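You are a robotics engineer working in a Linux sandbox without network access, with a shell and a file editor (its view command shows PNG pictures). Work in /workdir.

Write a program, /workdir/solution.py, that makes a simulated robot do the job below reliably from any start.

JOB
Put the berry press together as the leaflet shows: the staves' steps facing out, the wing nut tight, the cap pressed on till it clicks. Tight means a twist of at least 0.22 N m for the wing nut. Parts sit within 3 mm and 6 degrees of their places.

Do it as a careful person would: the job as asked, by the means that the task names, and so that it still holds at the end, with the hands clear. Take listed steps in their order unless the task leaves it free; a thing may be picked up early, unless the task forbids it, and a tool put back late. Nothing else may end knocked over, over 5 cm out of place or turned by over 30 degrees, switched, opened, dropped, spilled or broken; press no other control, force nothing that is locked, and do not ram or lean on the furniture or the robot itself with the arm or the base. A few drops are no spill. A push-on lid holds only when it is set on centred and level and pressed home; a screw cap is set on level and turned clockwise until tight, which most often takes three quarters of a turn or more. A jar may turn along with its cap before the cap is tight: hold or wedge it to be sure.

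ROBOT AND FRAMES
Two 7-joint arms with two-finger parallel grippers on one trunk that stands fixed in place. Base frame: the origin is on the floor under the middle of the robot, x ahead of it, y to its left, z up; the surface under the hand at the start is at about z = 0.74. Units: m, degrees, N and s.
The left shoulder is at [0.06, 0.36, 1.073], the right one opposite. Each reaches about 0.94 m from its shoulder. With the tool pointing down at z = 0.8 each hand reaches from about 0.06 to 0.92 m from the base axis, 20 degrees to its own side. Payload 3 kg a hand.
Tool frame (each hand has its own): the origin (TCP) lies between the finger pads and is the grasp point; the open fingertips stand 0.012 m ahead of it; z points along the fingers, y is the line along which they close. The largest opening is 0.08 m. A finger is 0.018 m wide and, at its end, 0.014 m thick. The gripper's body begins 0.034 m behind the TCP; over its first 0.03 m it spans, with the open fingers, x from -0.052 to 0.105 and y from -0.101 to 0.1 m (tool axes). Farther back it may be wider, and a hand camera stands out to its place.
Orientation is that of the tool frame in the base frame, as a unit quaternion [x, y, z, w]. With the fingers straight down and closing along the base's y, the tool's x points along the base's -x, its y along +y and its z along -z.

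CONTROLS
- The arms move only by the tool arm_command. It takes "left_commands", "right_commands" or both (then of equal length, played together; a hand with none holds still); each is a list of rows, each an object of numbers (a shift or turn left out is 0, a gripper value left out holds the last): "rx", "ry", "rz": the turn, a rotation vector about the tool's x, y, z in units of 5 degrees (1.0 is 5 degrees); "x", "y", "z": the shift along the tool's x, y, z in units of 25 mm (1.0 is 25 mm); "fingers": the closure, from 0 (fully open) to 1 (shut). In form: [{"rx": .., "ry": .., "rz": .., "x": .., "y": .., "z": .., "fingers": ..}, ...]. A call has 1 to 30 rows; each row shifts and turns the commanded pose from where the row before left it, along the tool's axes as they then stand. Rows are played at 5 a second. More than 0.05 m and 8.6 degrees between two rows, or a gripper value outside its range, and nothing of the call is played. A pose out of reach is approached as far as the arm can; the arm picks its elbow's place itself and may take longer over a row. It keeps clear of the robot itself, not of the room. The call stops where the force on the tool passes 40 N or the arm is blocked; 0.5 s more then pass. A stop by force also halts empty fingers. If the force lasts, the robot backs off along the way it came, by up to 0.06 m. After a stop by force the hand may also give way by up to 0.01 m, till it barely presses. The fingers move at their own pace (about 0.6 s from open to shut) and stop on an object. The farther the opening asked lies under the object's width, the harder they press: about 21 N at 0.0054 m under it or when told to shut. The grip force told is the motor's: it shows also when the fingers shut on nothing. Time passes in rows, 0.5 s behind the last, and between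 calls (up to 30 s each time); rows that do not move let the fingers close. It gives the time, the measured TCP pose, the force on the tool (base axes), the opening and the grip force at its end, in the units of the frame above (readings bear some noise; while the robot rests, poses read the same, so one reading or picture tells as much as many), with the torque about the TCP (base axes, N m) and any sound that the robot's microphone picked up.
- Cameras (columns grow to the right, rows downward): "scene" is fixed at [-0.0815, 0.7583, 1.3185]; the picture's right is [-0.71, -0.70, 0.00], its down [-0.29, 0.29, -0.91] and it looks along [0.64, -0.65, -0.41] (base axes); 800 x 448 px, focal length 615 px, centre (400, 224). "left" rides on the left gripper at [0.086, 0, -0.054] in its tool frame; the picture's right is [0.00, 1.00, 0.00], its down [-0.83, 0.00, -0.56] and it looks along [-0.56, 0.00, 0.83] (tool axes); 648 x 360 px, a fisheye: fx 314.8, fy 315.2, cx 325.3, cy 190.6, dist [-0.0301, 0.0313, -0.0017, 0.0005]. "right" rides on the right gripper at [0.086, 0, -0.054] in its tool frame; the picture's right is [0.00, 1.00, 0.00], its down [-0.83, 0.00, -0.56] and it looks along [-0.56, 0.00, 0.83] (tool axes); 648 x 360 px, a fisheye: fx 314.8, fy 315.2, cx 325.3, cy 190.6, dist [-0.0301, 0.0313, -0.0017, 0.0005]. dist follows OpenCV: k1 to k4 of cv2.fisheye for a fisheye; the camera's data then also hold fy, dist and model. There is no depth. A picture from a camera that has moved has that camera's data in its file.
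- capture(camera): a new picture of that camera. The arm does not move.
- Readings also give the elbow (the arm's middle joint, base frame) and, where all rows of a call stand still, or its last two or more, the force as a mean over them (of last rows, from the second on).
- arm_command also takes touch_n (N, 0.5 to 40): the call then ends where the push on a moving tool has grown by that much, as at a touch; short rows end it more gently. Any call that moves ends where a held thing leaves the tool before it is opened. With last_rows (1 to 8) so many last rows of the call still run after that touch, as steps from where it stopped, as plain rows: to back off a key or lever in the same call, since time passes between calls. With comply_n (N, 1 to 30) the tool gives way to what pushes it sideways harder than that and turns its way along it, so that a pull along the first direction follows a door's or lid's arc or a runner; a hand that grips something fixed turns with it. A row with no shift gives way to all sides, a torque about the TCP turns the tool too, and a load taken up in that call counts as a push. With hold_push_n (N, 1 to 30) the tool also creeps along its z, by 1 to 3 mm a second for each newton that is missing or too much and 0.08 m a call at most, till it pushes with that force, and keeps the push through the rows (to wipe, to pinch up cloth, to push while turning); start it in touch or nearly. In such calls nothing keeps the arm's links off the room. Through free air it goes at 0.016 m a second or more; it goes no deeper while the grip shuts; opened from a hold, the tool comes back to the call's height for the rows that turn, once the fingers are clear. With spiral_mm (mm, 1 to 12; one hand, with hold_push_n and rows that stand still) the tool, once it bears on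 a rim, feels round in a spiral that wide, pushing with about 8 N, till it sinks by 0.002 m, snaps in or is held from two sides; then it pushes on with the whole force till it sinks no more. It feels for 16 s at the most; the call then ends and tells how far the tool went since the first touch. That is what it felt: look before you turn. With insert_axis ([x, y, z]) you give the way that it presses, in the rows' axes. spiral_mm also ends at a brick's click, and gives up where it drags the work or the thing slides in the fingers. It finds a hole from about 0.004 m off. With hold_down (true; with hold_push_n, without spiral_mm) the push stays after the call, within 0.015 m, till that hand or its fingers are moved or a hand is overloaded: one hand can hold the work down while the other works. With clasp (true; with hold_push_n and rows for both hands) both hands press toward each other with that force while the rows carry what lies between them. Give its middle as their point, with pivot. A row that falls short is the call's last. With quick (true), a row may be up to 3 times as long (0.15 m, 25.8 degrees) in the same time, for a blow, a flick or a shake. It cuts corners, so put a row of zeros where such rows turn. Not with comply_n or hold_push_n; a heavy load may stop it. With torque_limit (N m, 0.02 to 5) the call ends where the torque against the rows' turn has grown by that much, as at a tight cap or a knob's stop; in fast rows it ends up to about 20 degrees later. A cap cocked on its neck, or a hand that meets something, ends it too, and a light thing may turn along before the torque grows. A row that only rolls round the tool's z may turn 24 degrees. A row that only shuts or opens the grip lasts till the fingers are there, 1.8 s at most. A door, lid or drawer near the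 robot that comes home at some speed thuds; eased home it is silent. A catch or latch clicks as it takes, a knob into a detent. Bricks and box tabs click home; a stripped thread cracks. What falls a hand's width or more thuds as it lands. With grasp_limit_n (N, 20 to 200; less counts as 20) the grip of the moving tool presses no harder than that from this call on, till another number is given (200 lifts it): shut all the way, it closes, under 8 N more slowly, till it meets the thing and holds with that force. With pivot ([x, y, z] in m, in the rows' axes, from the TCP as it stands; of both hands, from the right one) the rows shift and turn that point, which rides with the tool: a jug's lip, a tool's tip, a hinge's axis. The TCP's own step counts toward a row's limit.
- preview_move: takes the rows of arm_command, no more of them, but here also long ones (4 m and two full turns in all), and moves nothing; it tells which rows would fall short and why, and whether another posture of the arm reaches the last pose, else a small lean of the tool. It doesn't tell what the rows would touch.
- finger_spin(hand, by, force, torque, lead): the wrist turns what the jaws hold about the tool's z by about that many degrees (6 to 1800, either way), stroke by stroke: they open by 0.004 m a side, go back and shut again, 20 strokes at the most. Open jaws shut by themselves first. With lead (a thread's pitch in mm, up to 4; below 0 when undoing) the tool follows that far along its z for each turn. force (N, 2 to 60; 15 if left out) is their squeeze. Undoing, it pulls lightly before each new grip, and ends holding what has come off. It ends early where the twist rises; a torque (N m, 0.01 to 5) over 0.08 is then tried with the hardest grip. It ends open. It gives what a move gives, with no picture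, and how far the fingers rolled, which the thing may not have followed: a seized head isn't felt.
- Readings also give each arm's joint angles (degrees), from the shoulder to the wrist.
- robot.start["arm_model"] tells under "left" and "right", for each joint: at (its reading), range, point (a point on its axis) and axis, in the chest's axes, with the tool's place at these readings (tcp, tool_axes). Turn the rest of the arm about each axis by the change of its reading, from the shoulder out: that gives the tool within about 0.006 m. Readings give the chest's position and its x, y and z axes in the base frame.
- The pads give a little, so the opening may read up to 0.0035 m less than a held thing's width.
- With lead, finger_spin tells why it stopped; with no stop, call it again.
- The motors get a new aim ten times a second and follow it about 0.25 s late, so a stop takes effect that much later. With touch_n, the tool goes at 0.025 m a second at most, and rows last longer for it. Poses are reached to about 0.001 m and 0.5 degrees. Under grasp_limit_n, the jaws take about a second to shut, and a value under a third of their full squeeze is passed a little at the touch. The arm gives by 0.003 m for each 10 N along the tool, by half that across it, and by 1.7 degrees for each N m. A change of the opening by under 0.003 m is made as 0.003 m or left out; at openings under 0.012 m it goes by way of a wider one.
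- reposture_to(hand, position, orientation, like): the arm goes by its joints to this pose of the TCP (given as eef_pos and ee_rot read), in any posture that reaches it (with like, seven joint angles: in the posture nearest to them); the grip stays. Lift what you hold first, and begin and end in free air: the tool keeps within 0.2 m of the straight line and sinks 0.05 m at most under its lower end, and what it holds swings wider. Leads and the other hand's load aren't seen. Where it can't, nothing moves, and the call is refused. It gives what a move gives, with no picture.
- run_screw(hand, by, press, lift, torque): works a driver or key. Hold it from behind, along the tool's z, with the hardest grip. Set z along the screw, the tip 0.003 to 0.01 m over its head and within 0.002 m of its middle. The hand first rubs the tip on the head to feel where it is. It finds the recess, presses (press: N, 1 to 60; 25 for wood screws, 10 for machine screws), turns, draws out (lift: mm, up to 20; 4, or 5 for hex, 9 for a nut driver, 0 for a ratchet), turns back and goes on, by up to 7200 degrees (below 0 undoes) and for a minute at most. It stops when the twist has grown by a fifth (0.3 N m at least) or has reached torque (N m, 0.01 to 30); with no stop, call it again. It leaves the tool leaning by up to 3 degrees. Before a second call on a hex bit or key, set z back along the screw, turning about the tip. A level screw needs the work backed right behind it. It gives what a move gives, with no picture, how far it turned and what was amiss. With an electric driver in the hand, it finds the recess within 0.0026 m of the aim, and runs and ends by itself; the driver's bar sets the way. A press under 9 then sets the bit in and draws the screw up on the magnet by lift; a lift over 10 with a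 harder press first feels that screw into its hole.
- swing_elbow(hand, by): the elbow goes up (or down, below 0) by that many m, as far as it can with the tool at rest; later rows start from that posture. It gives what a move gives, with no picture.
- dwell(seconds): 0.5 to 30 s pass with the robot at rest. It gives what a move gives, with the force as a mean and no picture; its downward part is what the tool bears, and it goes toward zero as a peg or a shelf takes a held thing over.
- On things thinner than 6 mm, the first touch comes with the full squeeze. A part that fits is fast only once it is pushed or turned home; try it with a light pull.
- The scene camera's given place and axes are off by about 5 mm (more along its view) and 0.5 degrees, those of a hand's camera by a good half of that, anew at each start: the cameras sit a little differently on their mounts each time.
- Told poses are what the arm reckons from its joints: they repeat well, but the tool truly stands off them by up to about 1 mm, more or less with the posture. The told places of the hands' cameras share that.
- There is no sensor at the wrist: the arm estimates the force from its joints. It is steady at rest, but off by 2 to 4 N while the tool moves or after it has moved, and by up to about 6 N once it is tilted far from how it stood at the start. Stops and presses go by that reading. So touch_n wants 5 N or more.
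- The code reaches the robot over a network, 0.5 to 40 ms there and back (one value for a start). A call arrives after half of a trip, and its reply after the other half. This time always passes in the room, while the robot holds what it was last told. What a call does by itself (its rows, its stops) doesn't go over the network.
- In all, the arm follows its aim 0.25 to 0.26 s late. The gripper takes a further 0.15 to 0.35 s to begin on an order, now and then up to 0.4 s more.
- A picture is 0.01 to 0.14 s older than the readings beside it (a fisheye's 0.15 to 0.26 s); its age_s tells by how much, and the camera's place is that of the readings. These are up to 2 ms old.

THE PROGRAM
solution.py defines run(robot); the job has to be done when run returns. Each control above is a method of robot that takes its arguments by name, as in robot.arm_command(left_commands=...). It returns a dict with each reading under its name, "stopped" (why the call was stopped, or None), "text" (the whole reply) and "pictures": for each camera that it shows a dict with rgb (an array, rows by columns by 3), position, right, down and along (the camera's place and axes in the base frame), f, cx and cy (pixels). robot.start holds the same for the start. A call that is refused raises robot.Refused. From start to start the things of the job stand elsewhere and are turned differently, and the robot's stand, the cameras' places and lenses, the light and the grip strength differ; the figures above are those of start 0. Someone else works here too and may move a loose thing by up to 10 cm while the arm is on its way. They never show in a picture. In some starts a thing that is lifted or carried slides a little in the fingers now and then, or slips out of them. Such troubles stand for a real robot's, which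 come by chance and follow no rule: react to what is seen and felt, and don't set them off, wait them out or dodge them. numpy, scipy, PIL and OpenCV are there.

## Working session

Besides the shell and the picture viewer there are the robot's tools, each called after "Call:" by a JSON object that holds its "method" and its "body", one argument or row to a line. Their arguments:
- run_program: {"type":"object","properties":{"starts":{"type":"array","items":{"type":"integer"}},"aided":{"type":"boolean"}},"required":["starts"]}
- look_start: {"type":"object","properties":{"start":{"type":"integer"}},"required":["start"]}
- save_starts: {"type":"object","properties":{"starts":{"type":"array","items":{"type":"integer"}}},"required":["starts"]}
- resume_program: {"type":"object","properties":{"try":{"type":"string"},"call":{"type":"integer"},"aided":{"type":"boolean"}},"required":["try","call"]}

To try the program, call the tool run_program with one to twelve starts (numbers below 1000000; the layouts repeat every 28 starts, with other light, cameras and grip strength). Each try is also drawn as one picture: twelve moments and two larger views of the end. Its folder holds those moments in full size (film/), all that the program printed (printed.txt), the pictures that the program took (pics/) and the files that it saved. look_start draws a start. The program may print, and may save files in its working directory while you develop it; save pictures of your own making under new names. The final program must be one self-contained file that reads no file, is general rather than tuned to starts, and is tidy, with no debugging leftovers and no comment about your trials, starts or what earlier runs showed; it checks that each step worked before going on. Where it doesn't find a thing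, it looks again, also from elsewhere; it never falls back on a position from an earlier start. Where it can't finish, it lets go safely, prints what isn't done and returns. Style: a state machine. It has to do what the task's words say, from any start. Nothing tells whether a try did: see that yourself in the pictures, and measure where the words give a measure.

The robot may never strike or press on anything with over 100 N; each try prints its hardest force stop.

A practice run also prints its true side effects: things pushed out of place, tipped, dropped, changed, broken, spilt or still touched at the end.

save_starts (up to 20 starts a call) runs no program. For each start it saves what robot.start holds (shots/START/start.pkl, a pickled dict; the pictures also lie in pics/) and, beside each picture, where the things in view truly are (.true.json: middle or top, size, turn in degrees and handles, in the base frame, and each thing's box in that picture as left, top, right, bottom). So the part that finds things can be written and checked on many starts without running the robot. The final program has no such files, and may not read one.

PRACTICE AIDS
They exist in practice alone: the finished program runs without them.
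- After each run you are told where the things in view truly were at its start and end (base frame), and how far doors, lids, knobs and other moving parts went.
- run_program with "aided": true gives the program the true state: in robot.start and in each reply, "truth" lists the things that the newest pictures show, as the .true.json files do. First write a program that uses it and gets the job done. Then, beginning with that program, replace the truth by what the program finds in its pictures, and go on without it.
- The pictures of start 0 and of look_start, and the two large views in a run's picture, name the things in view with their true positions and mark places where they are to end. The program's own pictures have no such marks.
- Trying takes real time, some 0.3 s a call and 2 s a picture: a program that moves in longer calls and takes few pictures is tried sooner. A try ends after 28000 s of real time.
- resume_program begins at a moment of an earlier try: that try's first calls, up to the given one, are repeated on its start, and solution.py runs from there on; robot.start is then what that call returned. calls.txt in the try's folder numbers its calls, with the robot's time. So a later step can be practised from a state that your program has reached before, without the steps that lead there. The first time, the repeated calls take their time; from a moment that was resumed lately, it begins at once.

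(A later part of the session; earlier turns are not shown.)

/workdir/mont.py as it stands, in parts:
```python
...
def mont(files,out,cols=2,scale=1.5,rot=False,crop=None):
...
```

View /workdir/pics/a.png

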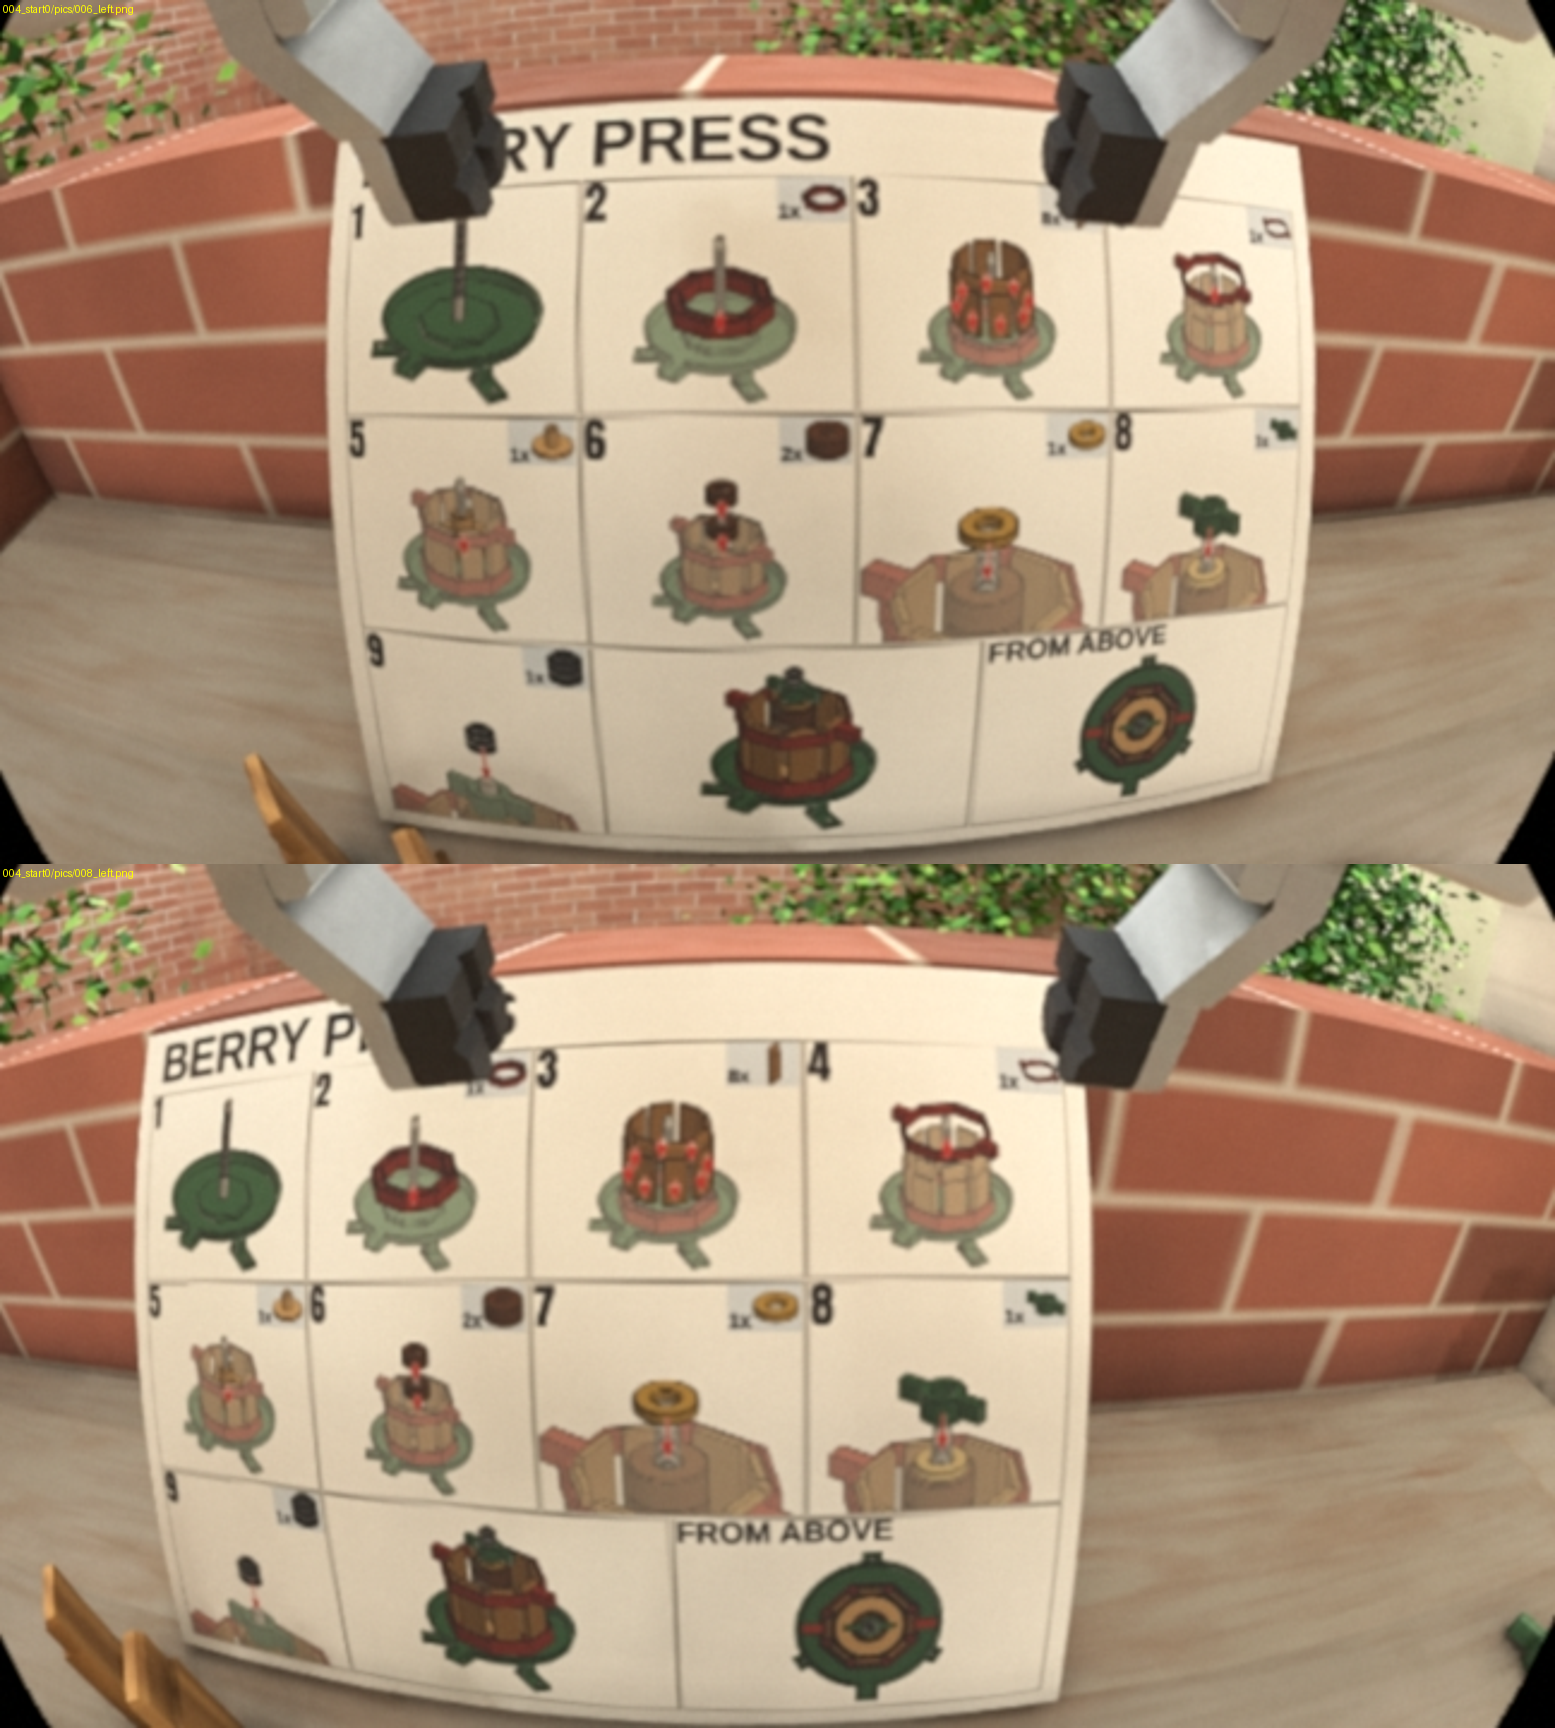

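View /workdir/pics/b.png

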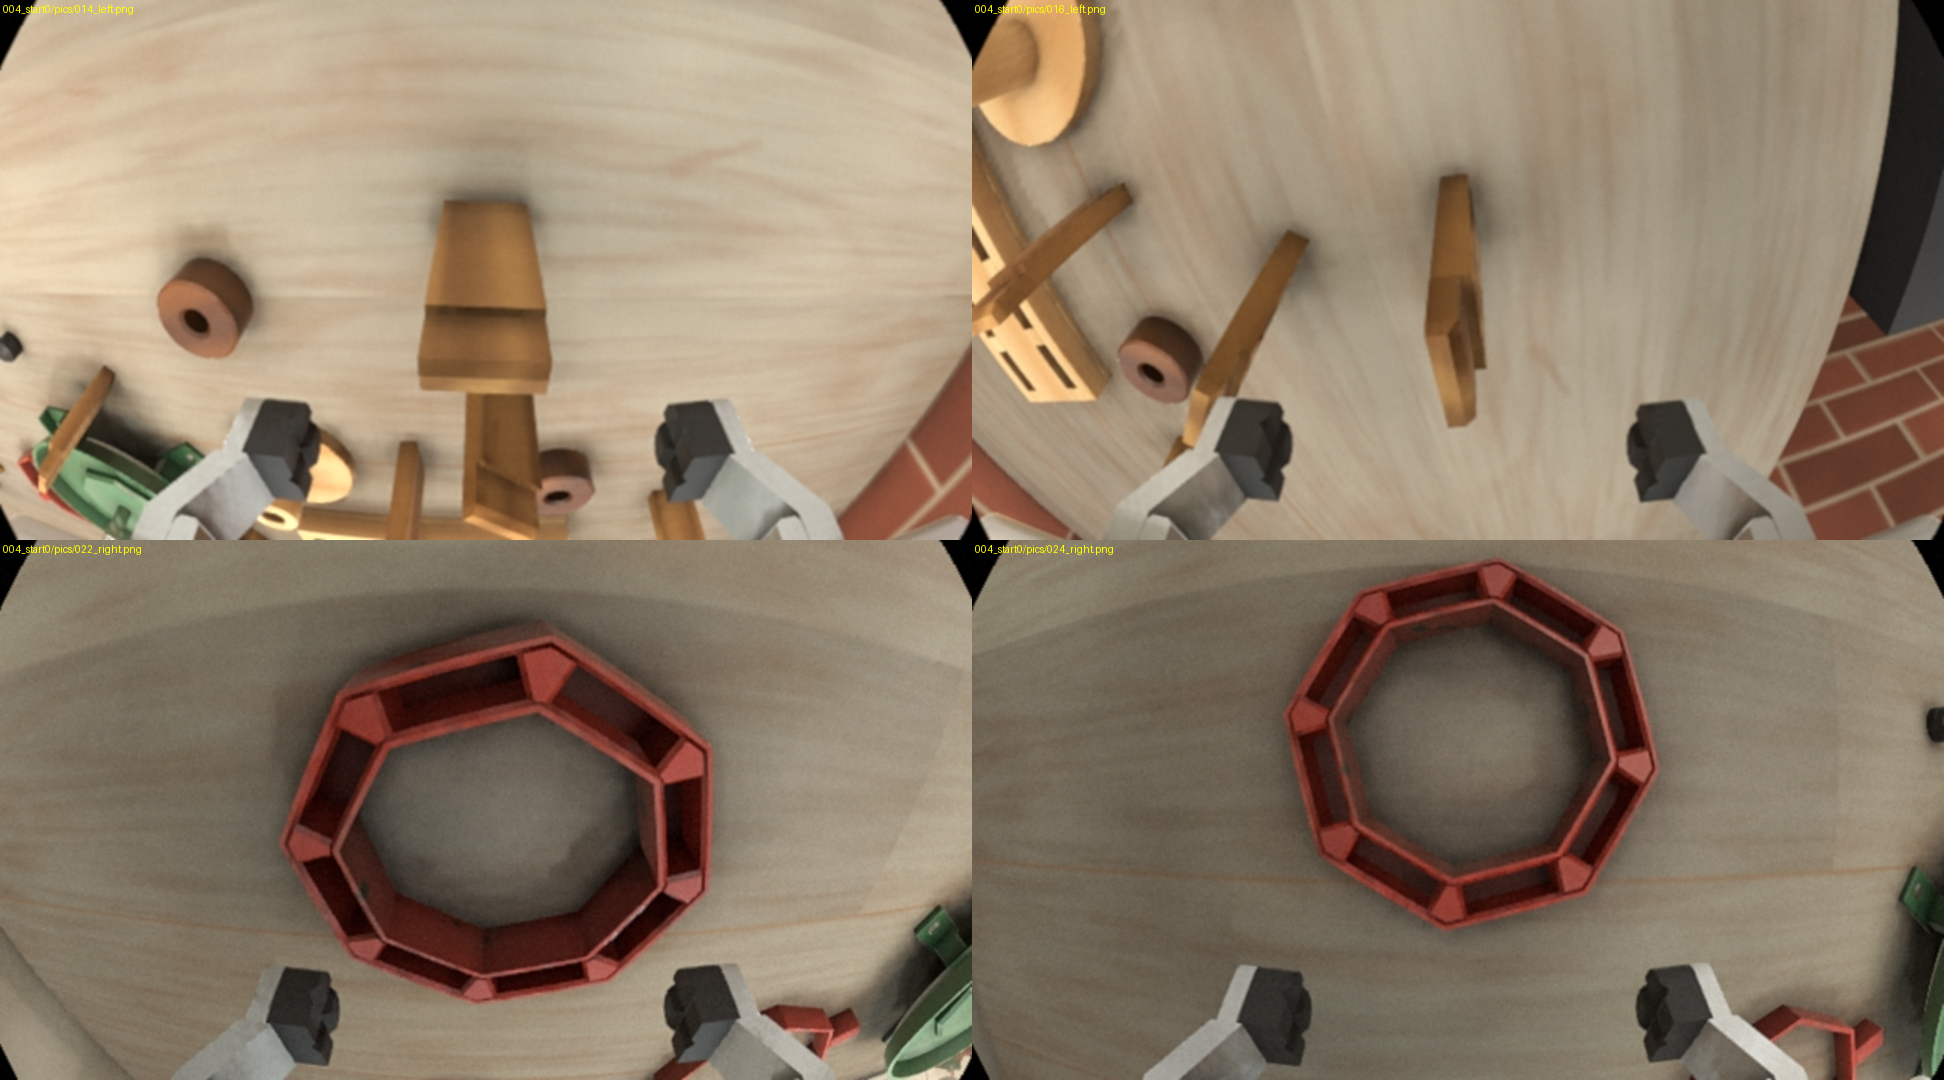

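View /workdir/pics/c.png

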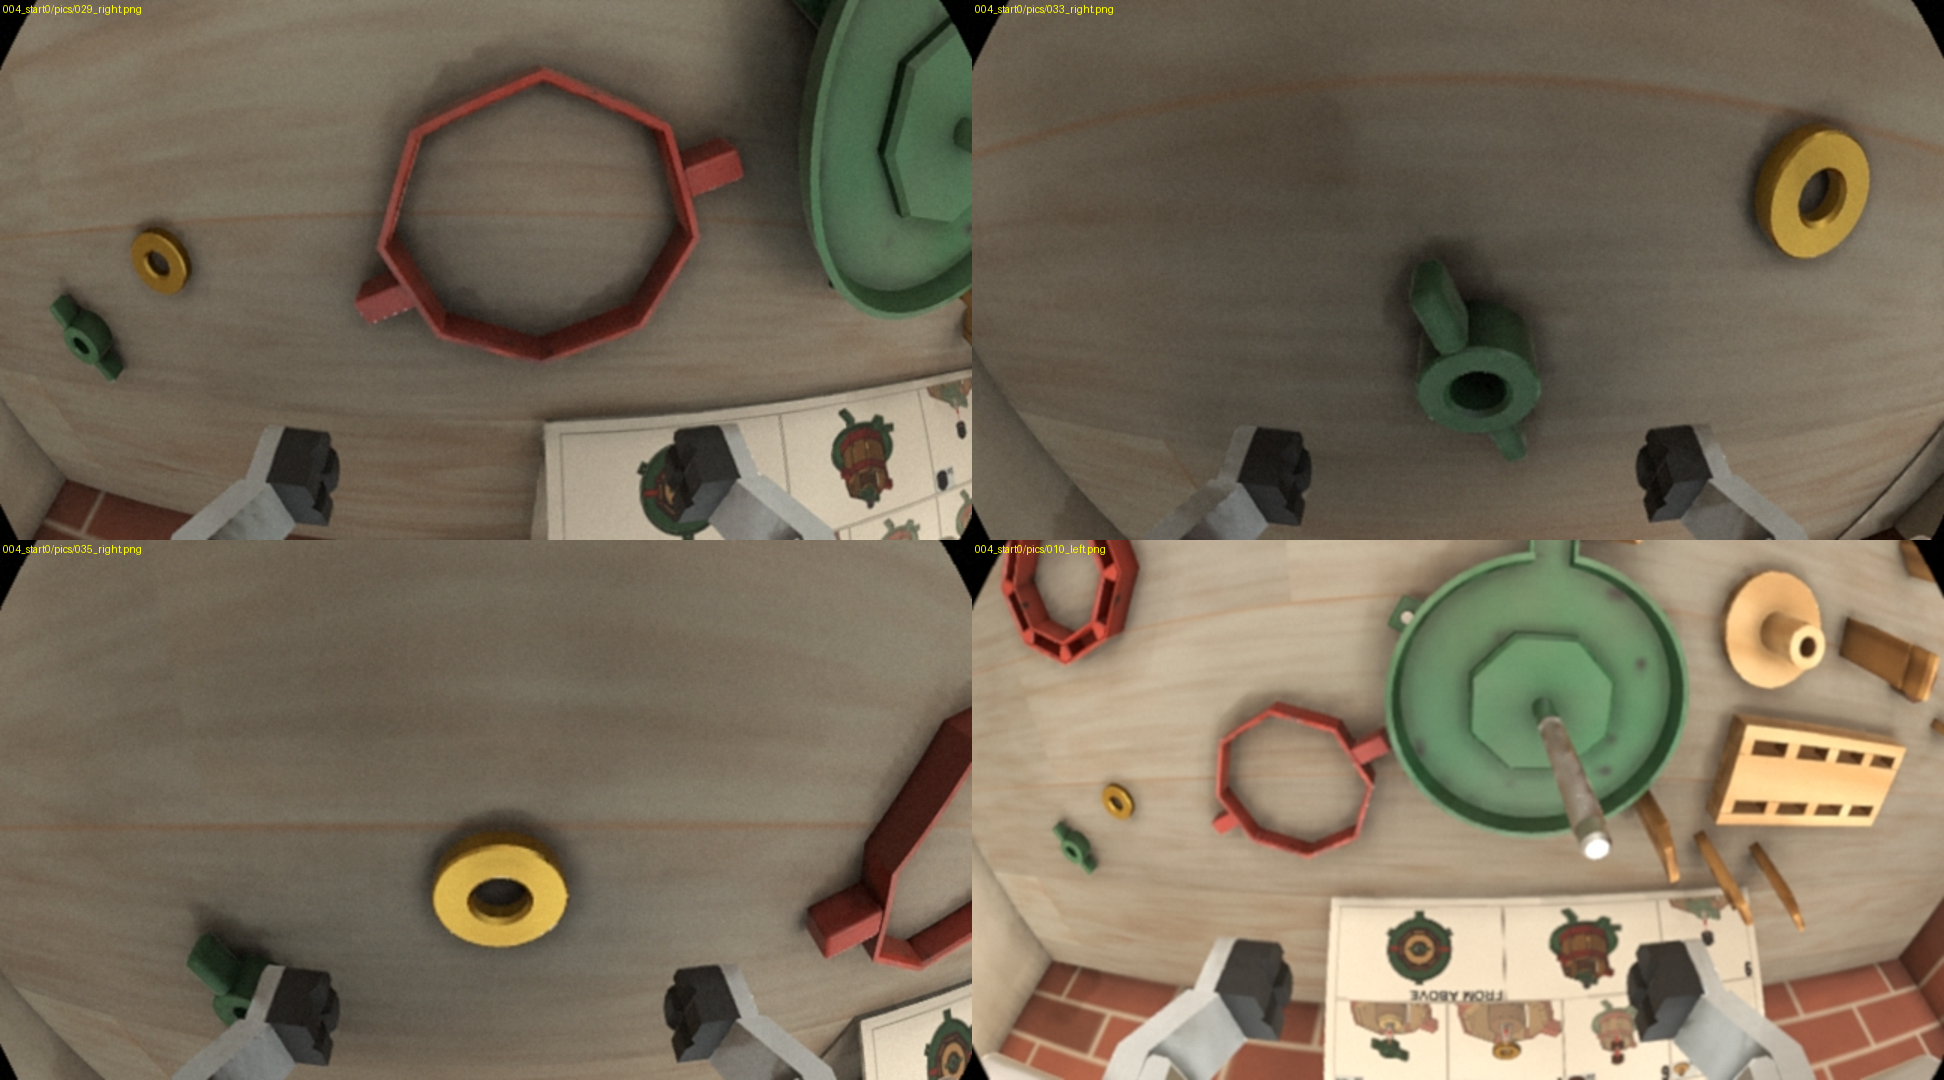

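```bash
cd /workdir; cat > camlib.py <<'E'
import json,numpy as np,cv2
from PIL import Image
class Cam:
    def __init__(s,d,rgb=None):
        s.p=np.array(d['position'],float); R=np.array([d['right'],d['down'],d['along']],float).T
        u,_,vt=np.linalg.svd(R); s.R=u@vt
        s.f=np.array([d['f'],d.get('fy',d['f'])]); s.c=np.array([d['cx'],d['cy']]); s.k=d.get('dist'); s.rgb=d.get('rgb',rgb)
    def proj(s,P):
        q=(np.asarray(P,float)-s.p)@s.R
        if s.k is None: return q[...,:2]/q[...,2:]*s.f+s.c
        r=np.hypot(q[...,0],q[...,1])+1e-12; t=np.arctan2(r,q[...,2]); t2=t*t; k=s.k
        td=t*(1+t2*(k[0]+t2*(k[1]+t2*(k[2]+t2*k[3]))))
        return q[...,:2]*(td/r)[...,None]*s.f+s.c
    def ray(s,uv):
        m=(np.asarray(uv,float)-s.c)/s.f
        if s.k is None:
            d=np.concatenate([m,np.ones(m.shape[:-1]+(1,))],-1); d/=np.linalg.norm(d,axis=-1,keepdims=True); return d@s.R.T
        td=np.linalg.norm(m,axis=-1)+1e-12; t=td.copy(); k=s.k
        for _ in range(8):
            t2=t*t; t=td/(1+t2*(k[0]+t2*(k[1]+t2*(k[2]+t2*k[3]))))
        d=np.concatenate([m*(np.sin(t)/td)[...,None],np.cos(t)[...,None]],-1); return d@s.R.T
    def plane(s,uv,z):
        d=s.ray(uv); return s.p+d*((z-s.p[2])/d[...,2])[...,None]
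def load(f):
    f=f.replace('.png','')
    return Cam(json.load(open(f+'.json')),np.array(Image.open(f+'.png').convert('RGB')))
def tri(obs):
    A=np.zeros((3,3));b=np.zeros(3)
    for c,uv in obs:
        d=c.ray(np.array(uv,float)); M=np.eye(3)-np.outer(d,d); A+=M; b+=M@c.p
    X=np.linalg.solve(A,b); return X,[np.round(c.proj(X)-uv,1) for c,uv in obs]
def ortho(c,o,u,v,half,res):
    g=np.arange(-half,half,res)+res/2
    P=np.array(o)+g[None,:,None]*np.array(u)+g[:,None,None]*np.array(v)
    uv=c.proj(P).astype(np.float32)
    return cv2.remap(c.rgb,uv[...,0],uv[...,1],cv2.INTER_CUBIC)
E
python3 - <<'E'
from camlib import *
a=load('runs/004_start0/pics/010_left'); s=load('shots/0/pics/000_scene'); r=load('shots/0/pics/000_right'); l=load('shots/0/pics/000_left'); b=load('runs/004_start0/pics/039_right')
print(tri([(a,((1596-972)/1.5,(848-540)/1.5)),(s,(373.7,185)),(l,(179,246))]))
print(tri([(a,((1543-972)/1.5,(706-540)/1.5)),(s,(375,253.5)),(l,(203,187))]))
print(s.plane(np.array([375,253.5]),0.78))
E
```

```text
(array([0.67096241, 0.05222978, 0.92403719]), [array([ 5.7, 12.7]), array([3.2, 3.3]), array([-0.3,  0.4])])
(array([0.66162215, 0.0537981 , 0.78905788]), [array([5.7, 3. ]), array([5.8, 3.8]), array([0.3, 4.9])])
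[0.69384671 0.03857814 0.78      ]
```

```bash
cd /workdir; cat > ex.py <<'E'
import numpy as np, time, os, sys, pickle
from scipy.spatial.transform import Rotation as Rot
DOWN=np.diag([-1.,1,-1])
def Rz(a): return Rot.from_euler('z',a,degrees=True).as_matrix()
def Ry(a): return Rot.from_euler('y',a,degrees=True).as_matrix()
def Rx(a): return Rot.from_euler('x',a,degrees=True).as_matrix()
np.set_printoptions(suppress=True,precision=4,linewidth=200)
class X:
    def __init__(s,robot): s.b=robot; s.r=robot.start; s.n=0
    def pose(s,h): r=s.r; return np.array(r[h+'_eef_pos']),Rot.from_quat(r[h+'_ee_rot']).as_matrix()
    def show(s,h,tag=''):
        r=s.r; print(tag,r['clock'],r['stopped'],np.array(r[h+'_eef_pos']),'F',r[h+'_wrist_force'],'T',r[h+'_torque'],'op',r[h+'_opening'],r[h+'_grasp_force'],'J',r[h+'_joint angles'],{k:v for k,v in r.items() if not k.startswith(('left','right','chest','clock','text','truth','pictures','stopped','arm_model'))})
    def move(s,h,p,R=None,step=0.04,still=1,fingers=None,**kw):
        p0,R0=s.pose(h); p=np.array(p,float); R=R0 if R is None else R
        rv=Rot.from_matrix(R0.T@R).as_rotvec()
        n=int(max(1,np.ceil(np.linalg.norm(p-p0)/step),np.ceil(np.degrees(np.linalg.norm(rv))/8)))
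        rows=[]
        for i in range(n):
            Ri=R0@Rot.from_rotvec(rv*i/n).as_matrix()
            d=Ri.T@(p-p0)/n/0.025; w=np.degrees(rv)/n/5
            rows.append(dict(x=d[0],y=d[1],z=d[2],rx=w[0],ry=w[1],rz=w[2]))
            if fingers is not None: rows[-1]['fingers']=fingers
        rows+=[dict(x=0)]*still
        while rows:
            s.r=s.b.arm_command(**{h+'_commands':[{k:float(v) for k,v in x.items()} for x in rows[:30]]},**kw); rows=rows[30:]
            if s.r['stopped']: break
        p1,R1=s.pose(h)
        s.show(h,f'move err {(p1-p).round(4)} {np.degrees(Rot.from_matrix(R.T@R1).as_rotvec()).round(2)}')
        return s.r
    def rows(s,h,rows,**kw):
        s.r=s.b.arm_command(**{h+'_commands':rows},**kw); s.show(h,'rows'); return s.r
    def grip(s,h,w,**kw):
        return s.rows(h,[dict(fingers=1-w/0.08)]+[dict(x=0.)]*3,**kw)
    def cap(s,h,tag=None):
        r=s.b.capture(camera=h); p=r['pictures'][h]
        print('cap',s.n,tag,p['position'],p['along'],p['age_s'])
        pickle.dump(dict(pic=p,truth=r.get('truth'),r={k:v for k,v in s.r.items() if k not in('pictures','truth')},hand=h),open(f'cap_{s.n:03d}_{tag}.pkl','wb')); s.n+=1
        return r
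    def dwell(s,t=0.5): s.r=s.b.dwell(seconds=t)
CAMP=np.array([0.086,0,-0.054]); CAMA=np.array([-0.5622,0,0.827])
def aim(target,dist,yaw,tilt):
    """tool pose whose camera looks at target; tilt: turn about tool y (positive: camera looks more level)"""
    R=Rz(yaw)@Ry(-tilt)@DOWN
    return np.array(target)-R@(CAMP+dist*CAMA),R
E
cat > solution.py <<'E'
import sys; sys.path.insert(0,'/workdir')
from ex import *
def run(robot):
    x=X(robot)
    x.move('right',[0.45,-0.42,1.15],DOWN,still=0); x.cap('right','a'); x.dwell(); x.show('right'); x.cap('right','b'); x.dwell(); x.show('right');x.cap('right','c')
    for i in range(4): x.rows('right',[dict(x=0.0)])
    for i in range(4): x.rows('right',[dict(x=0.02)])
    B=np.array([0.672,0.05,0.80])
    for yaw,tilt,d in [(0,0,0.3),(-45,0,0.3),(-90,0,0.3),(-90,-25,0.32),(-135,0,0.3),(-180,0,0.3),(-90,15,0.26),(-45,15,0.26),(0,-30,0.32),(0,15,0.26),(45,0,0.3),(90,0,0.3)]:
        p,R=aim(B,d,yaw,tilt); x.move('left',p,R,still=2); x.cap('left','base')
    x.move('left',[0.6,0.05,1.05],DOWN)
    for yaw in (0,-60,-120):
        x.move('left',[0.672,0.05,0.96],Rz(yaw)@DOWN,still=2); x.cap('left','tip')
    x.move('left',[0.6,0.1,1.05],DOWN)
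    for t,name in [([0.616,0.23,0.77],'plate'),([0.483,0.221,0.755],'spacer')]:
        for yaw,tilt,d in [(0,-10,0.2),(-70,0,0.22),(70,0,0.22)]:
            p,R=aim(t,d,yaw,tilt); p[2]=max(p[2],0.87); x.move('left',p,R,still=2); x.cap('left',name)
    for yaw,tilt,d in [(0,0,0.14),(0,30,0.17),(88,30,0.17),(88,0,0.14),(45,0,0.14)]:
        p,R=aim([0.44,0.362,0.81],d,yaw,tilt); p[2]=max(p[2],0.86); x.move('left',p,R,still=2); x.cap('left','stave')
    x.move('left',[0.44,0.4,1.1],DOWN)
    for yaw,tilt,d in [(0,0,0.3),(-45,0,0.3),(-90,0,0.3),(0,-30,0.32),(0,15,0.26),(45,0,0.3),(90,0,0.3),(90,15,0.26),(135,0,0.3),(180,0,0.3),(90,0,0.3)]:
        p,R=aim(B,d,yaw,tilt); x.move('right',p,R,still=2); x.cap('right','base')
    x.move('right',[0.55,-0.15,1.0],DOWN)
    for t,name,d in [([0.53,-0.018,0.755],'cap',0.2),([0.56,-0.305,0.755],'ring',0.18),([0.756,-0.132,0.755],'hoop',0.24),([0.772,-0.328,0.745],'washer',0.15),([0.826,-0.42,0.755],'nut',0.14)]:
        for yaw,tilt in [(0,0),(80,0),(80,-25)]:
            p,R=aim(t,d,yaw,tilt); x.move('right',p,R,still=2); x.cap('right',name)
        x.move('right',[p[0],p[1],0.95],Rz(40)@DOWN)
    x.cap('scene','s')
E
```

```text
(no output)
```

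Call:
{"method": "run_program", "body": {
  "starts": [0]
}}

```text
start 0: the program ran to its end; ended at 160 s after 128 calls; force stops 0; side effects: none; picture: runs/005_start0/film.png
truly, at the start (base frame, m): socket ring middle [0.56, -0.305, 0.752], turned -166.0 degrees; oak stave middle [0.667, 0.504, 0.787], turned -9.0 degrees; oak stave middle [0.522, 0.37, 0.787], turned 137.0 degrees; oak stave middle [0.607, 0.316, 0.787], turned -87.0 degrees; oak stave middle [0.44, 0.362, 0.787], turned 178.0 degrees; oak stave middle [0.762, 0.141, 0.787], turned 115.0 degrees; oak stave middle [0.82, 0.226, 0.787], turned -51.0 degrees; oak stave middle [0.558, 0.087, 0.787], turned -135.0 degrees; oak stave middle [0.833, 0.298, 0.787], turned 135.0 degrees; top hoop middle [0.756, -0.132, 0.749], turned -64.0 degrees; pressing plate middle [0.616, 0.23, 0.766], turned -90.0 degrees; spacer block middle [0.483, 0.221, 0.752], turned -73.0 degrees; spacer block middle [0.621, 0.408, 0.752], turned 150.0 degrees; thrust washer middle [0.772, -0.328, 0.744], turned -21.0 degrees; wing nut middle [0.826, -0.42, 0.75], turned -157.0 degrees; spindle cap middle [0.53, -0.018, 0.749], turned -145.0 degrees
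truly, at the end (base frame, m): socket ring middle [0.56, -0.305, 0.752], turned -166.0 degrees; oak stave middle [0.667, 0.504, 0.787], turned -9.0 degrees; oak stave middle [0.522, 0.37, 0.787], turned 137.0 degrees; oak stave middle [0.607, 0.316, 0.787], turned -87.0 degrees; oak stave middle [0.44, 0.362, 0.787], turned 178.0 degrees; oak stave middle [0.762, 0.141, 0.787], turned 115.0 degrees; oak stave middle [0.82, 0.226, 0.787], turned -51.0 degrees; oak stave middle [0.558, 0.087, 0.787], turned -135.0 degrees; oak stave middle [0.833, 0.298, 0.787], turned 135.0 degrees; top hoop middle [0.756, -0.132, 0.749], turned -64.0 degrees; pressing plate middle [0.616, 0.23, 0.766], turned -90.0 degrees; spacer block middle [0.483, 0.221, 0.752], turned -73.0 degrees; spacer block middle [0.621, 0.408, 0.752], turned 150.0 degrees; thrust washer middle [0.772, -0.328, 0.744], turned -21.0 degrees; wing nut middle [0.826, -0.42, 0.75], turned -157.0 degrees; spindle cap middle [0.53, -0.018, 0.749], turned -145.0 degrees
] 0.245
move err [-0.0005  0.      0.0001] [-0.18 -0.32 -0.16] 140.1 None [ 0.7584 -0.1155  0.9067] F [-2.0, 0.2, -1.1] T [0.0, -0.35, 0.02] op 0.08 0.0 J [30.9, 58.6, -12.4, 52.0, -10.0, 84.0, -54.8] {}
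cap 48 hoop [ 0.7494 -0.1695  0.9921] [ 0.026   0.1631 -0.9862] 0.219
move err [ 0.0003 -0.0001  0.001 ] [ 0.4  -0.1   0.01] 142.0 None [ 0.7592 -0.1156  0.951 ] F [-0.2, -0.4, 1.0] T [0.07, -0.18, 0.06] op 0.08 0.1 J [28.6, 42.3, -13.1, 74.8, 9.5, 63.7, -25.3] {}
move err [ 0.      0.0004 -0.0005] [ 0.    0.   -0.34] 144.3 None [ 0.7737 -0.3276  0.8146] F [-0.4, -1.2, 0.9] T [0.1, -0.05, -0.16] op 0.08 0.0 J [17.3, 49.7, -18.3, 84.8, 18.7, 48.5, -7.8] {}
cap 49 washer [ 0.6877 -0.3272  0.8687] [ 0.5624  0.0036 -0.8269] 0.222
move err [-0.0002 -0.     -0.0005] [0.09 0.07 0.23] 147.3 None [ 0.7721 -0.3264  0.8145] F [0.0, -0.1, -0.2] T [0.09, -0.03, -0.04] op 0.08 0.1 J [5.9, 47.7, -3.9, 85.8, 3.9, 46.6, -79.3] {}
cap 50 washer [ 0.7569 -0.4106  0.8686] [ 0.1005  0.5526 -0.8273] 0.221
move err [-0.      0.0004  0.    ] [ 0.   -0.25  0.13] 149.0 None [ 0.7774 -0.297   0.8078] F [-1.9, 2.3, 0.1] T [-0.05, -0.28, 0.07] op 0.08 0.2 J [21.8, 56.9, -16.9, 72.4, -10.3, 61.6, -63.0] {}
cap 51 washer [ 0.7676 -0.3504  0.8934] [ 0.0303  0.1607 -0.9865] 0.237
move err [0.0007 0.0002 0.0007] [-0.04  0.11 -0.13] 150.9 None [ 0.7781 -0.2972  0.9507] F [1.0, -1.1, 0.1] T [0.21, 0.09, 0.09] op 0.08 0.0 J [15.7, 38.4, -14.1, 81.6, 9.8, 61.3, -40.2] {}
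move err [-0.0008  0.     -0.0009] [0.11 0.34 0.  ] 153.0 None [ 0.8325 -0.42    0.8159] F [0.3, -0.1, 0.2] T [0.07, 0.0, 0.0] op 0.08 0.1 J [7.0, 63.2, -19.5, 59.4, 19.9, 60.6, -12.3] {}
cap 52 nut [ 0.747  -0.419   0.8706] [ 0.5578 -0.0015 -0.83  ] 0.24
move err [0.0002 0.     0.0001] [ 0.24 -0.1  -0.02] 156.1 None [ 0.8275 -0.4128  0.8169] F [2.1, 0.4, -0.6] T [-0.09, 0.11, 0.03] op 0.08 0.1 J [-0.5, 59.3, -5.5, 64.0, 5.7, 56.7, -86.4] {}
cap 53 nut [ 0.8124 -0.4968  0.8708] [ 0.1026  0.5549 -0.8256] 0.229
move err [ 0.0001 -0.0004  0.0004] [-0.   -0.07  0.22] 157.8 None [ 0.8318 -0.3882  0.8083] F [-1.6, 1.3, 0.3] T [-0.13, -0.11, -0.06] op 0.08 0.1 J [11.8, 69.1, -17.3, 50.0, -8.5, 68.5, -71.7] {}
cap 54 nut [ 0.822  -0.4419  0.8939] [ 0.0311  0.1601 -0.9866] 0.223
move err [-0.0001 -0.0001  0.0005] [-0.29  0.14  0.01] 159.7 None [ 0.8316 -0.3879  0.9505] F [0.5, -0.1, -0.3] T [0.11, 0.01, -0.1] op 0.08 0.0 J [6.8, 51.4, -15.3, 59.2, 12.6, 71.2, -47.1] {}
cap 55 s [-0.0815  0.7583  1.3185] [ 0.6393 -0.65   -0.4108] 0.088
```

```bash
cd /workdir; head -18 runs/005_start0/printed.txt | cut -c1-200; cat >> camlib.py <<'E'
import pickle,glob
def caps(run,tag='',hand=None):
    out=[]
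    for f in sorted(glob.glob(f'/workdir/runs/{run}*/cap_*{tag}.pkl')):
        d=pickle.load(open(f,'rb'))
        if hand and d['hand']!=hand: continue
        c=Cam(d['pic']); c.d=d; c.name=f; out.append(c)
    return out
E
python3 -c "
from camlib import *; from mont import *
C=caps('005','base','left')+caps('005','tip')
mont([c.rgb for c in C],'pics/a.png',3,1)
C=caps('005','stave')+caps('005','plate')+caps('005','cap')+caps('005','nut')[2:]
mont([c.rgb for c in C],'pics/b.png',3,1.6,crop=(125,40,525,360))
"
```

```text
move err [0.     0.0004 0.0002] [-0.23 -0.11  0.  ] 2.1 None [ 0.45   -0.4196  1.1502] F [-0.7, 1.4, 1.2] T [-0.06, -0.01, -0.03] op 0.08 0.0 J [5.5, -30.5, -12.0, 136.3, -6.1, 73.6, -3.1] {}
cap 0 a [ 0.364  -0.4189  1.2043] [ 0.563   0.0024 -0.8265] 0.218
 3.1 None [ 0.4499 -0.4196  1.1504] F [-0.7, 1.3, 1.0] T [-0.07, -0.1, -0.05] op 0.08 0.1 J [5.5, -30.4, -11.8, 136.3, -6.2, 73.7, -3.0] {}
cap 1 b [ 0.3641 -0.4188  1.2044] [ 0.5622 -0.0006 -0.827 ] 0.242
 4.2 None [ 0.4499 -0.4196  1.1503] F [-0.8, 1.3, 0.9] T [-0.07, -0.12, -0.04] op 0.08 0.0 J [5.5, -30.4, -11.8, 136.3, -6.2, 73.7, -3.0] {}
cap 2 c [ 0.3641 -0.4187  1.2044] [ 0.5622 -0.0006 -0.827 ] 0.223
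rows 4.9 None [ 0.4499 -0.4196  1.1504] F [-0.7, 1.3, 0.9] T [-0.06, -0.11, -0.05] op 0.08 0.2 J [5.5, -30.4, -11.8, 136.3, -6.2, 73.7, -3.0] {}
rows 5.6 None [ 0.4499 -0.4196  1.1503] F [-0.8, 1.2, 1.0] T [-0.06, -0.12, -0.04] op 0.08 0.0 J [5.5, -30.4, -11.8, 136.3, -6.2, 73.7, -3.0] {}
rows 6.3 None [ 0.4499 -0.4195  1.1504] F [-0.8, 1.3, 1.0] T [-0.07, -0.13, -0.04] op 0.08 0.1 J [5.5, -30.4, -11.8, 136.3, -6.2, 73.7, -3.0] {}
rows 7.0 None [ 0.4499 -0.4196  1.1503] F [-0.8, 1.3, 0.9] T [-0.06, -0.12, -0.04] op 0.08 0.1 J [5.5, -30.4, -11.8, 136.3, -6.2, 73.7, -3.0] {}
rows 7.7 None [ 0.4499 -0.4196  1.1503] F [-0.7, 1.3, 1.0] T [-0.08, -0.11, -0.05] op 0.08 0.0 J [5.5, -30.4, -11.8, 136.3, -6.2, 73.7, -3.0] {}
rows 8.4 None [ 0.4486 -0.4195  1.1504] F [-0.6, 1.2, 1.1] T [-0.03, -0.17, -0.05] op 0.08 0.0 J [5.5, -30.7, -11.8, 136.5, -6.3, 73.8, -3.0] {}
rows 9.1 None [ 0.4486 -0.4195  1.1503] F [-0.6, 1.2, 1.1] T [-0.03, -0.15, -0.01] op 0.08 0.0 J [5.5, -30.7, -11.8, 136.5, -6.3, 73.8, -3.0] {}
rows 9.8 None [ 0.4486 -0.4195  1.1503] F [-0.7, 1.3, 1.1] T [-0.05, -0.16, -0.03] op 0.08 0.0 J [5.5, -30.7, -11.8, 136.5, -6.3, 73.8, -3.0] {}
move err [-0.0006  0.0001  0.    ] [0. 0. 0.] 12.5 None [0.5887 0.0501 0.9941] F [1.6, -0.2, 0.2] T [0.21, 0.16, 0.04] op 0.08 0.0 J [12.7, 16.3, 19.0, 109.8, -6.4, 55.0, 34.6] {}
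cap 3 base [0.5032 0.05   1.0482] [ 0.562  -0.0005 -0.8272] 0.233
move err [ 0.0002  0.0007 -0.0001] [ 0.11 -0.04  0.03] 14.6 None [0.6138 0.1091 0.994 ] F [0.6, -1.8, 0.2] T [0.36, 0.1, 0.07] op 0.08 0.1 J [3.8, 15.8, 21.9, 110.9, -7.1, 54.6, -15.9] {}
cap 4 base [0.5538 0.1701 1.0482] [ 0.3973 -0.3987 -0.8266] 0.241
```

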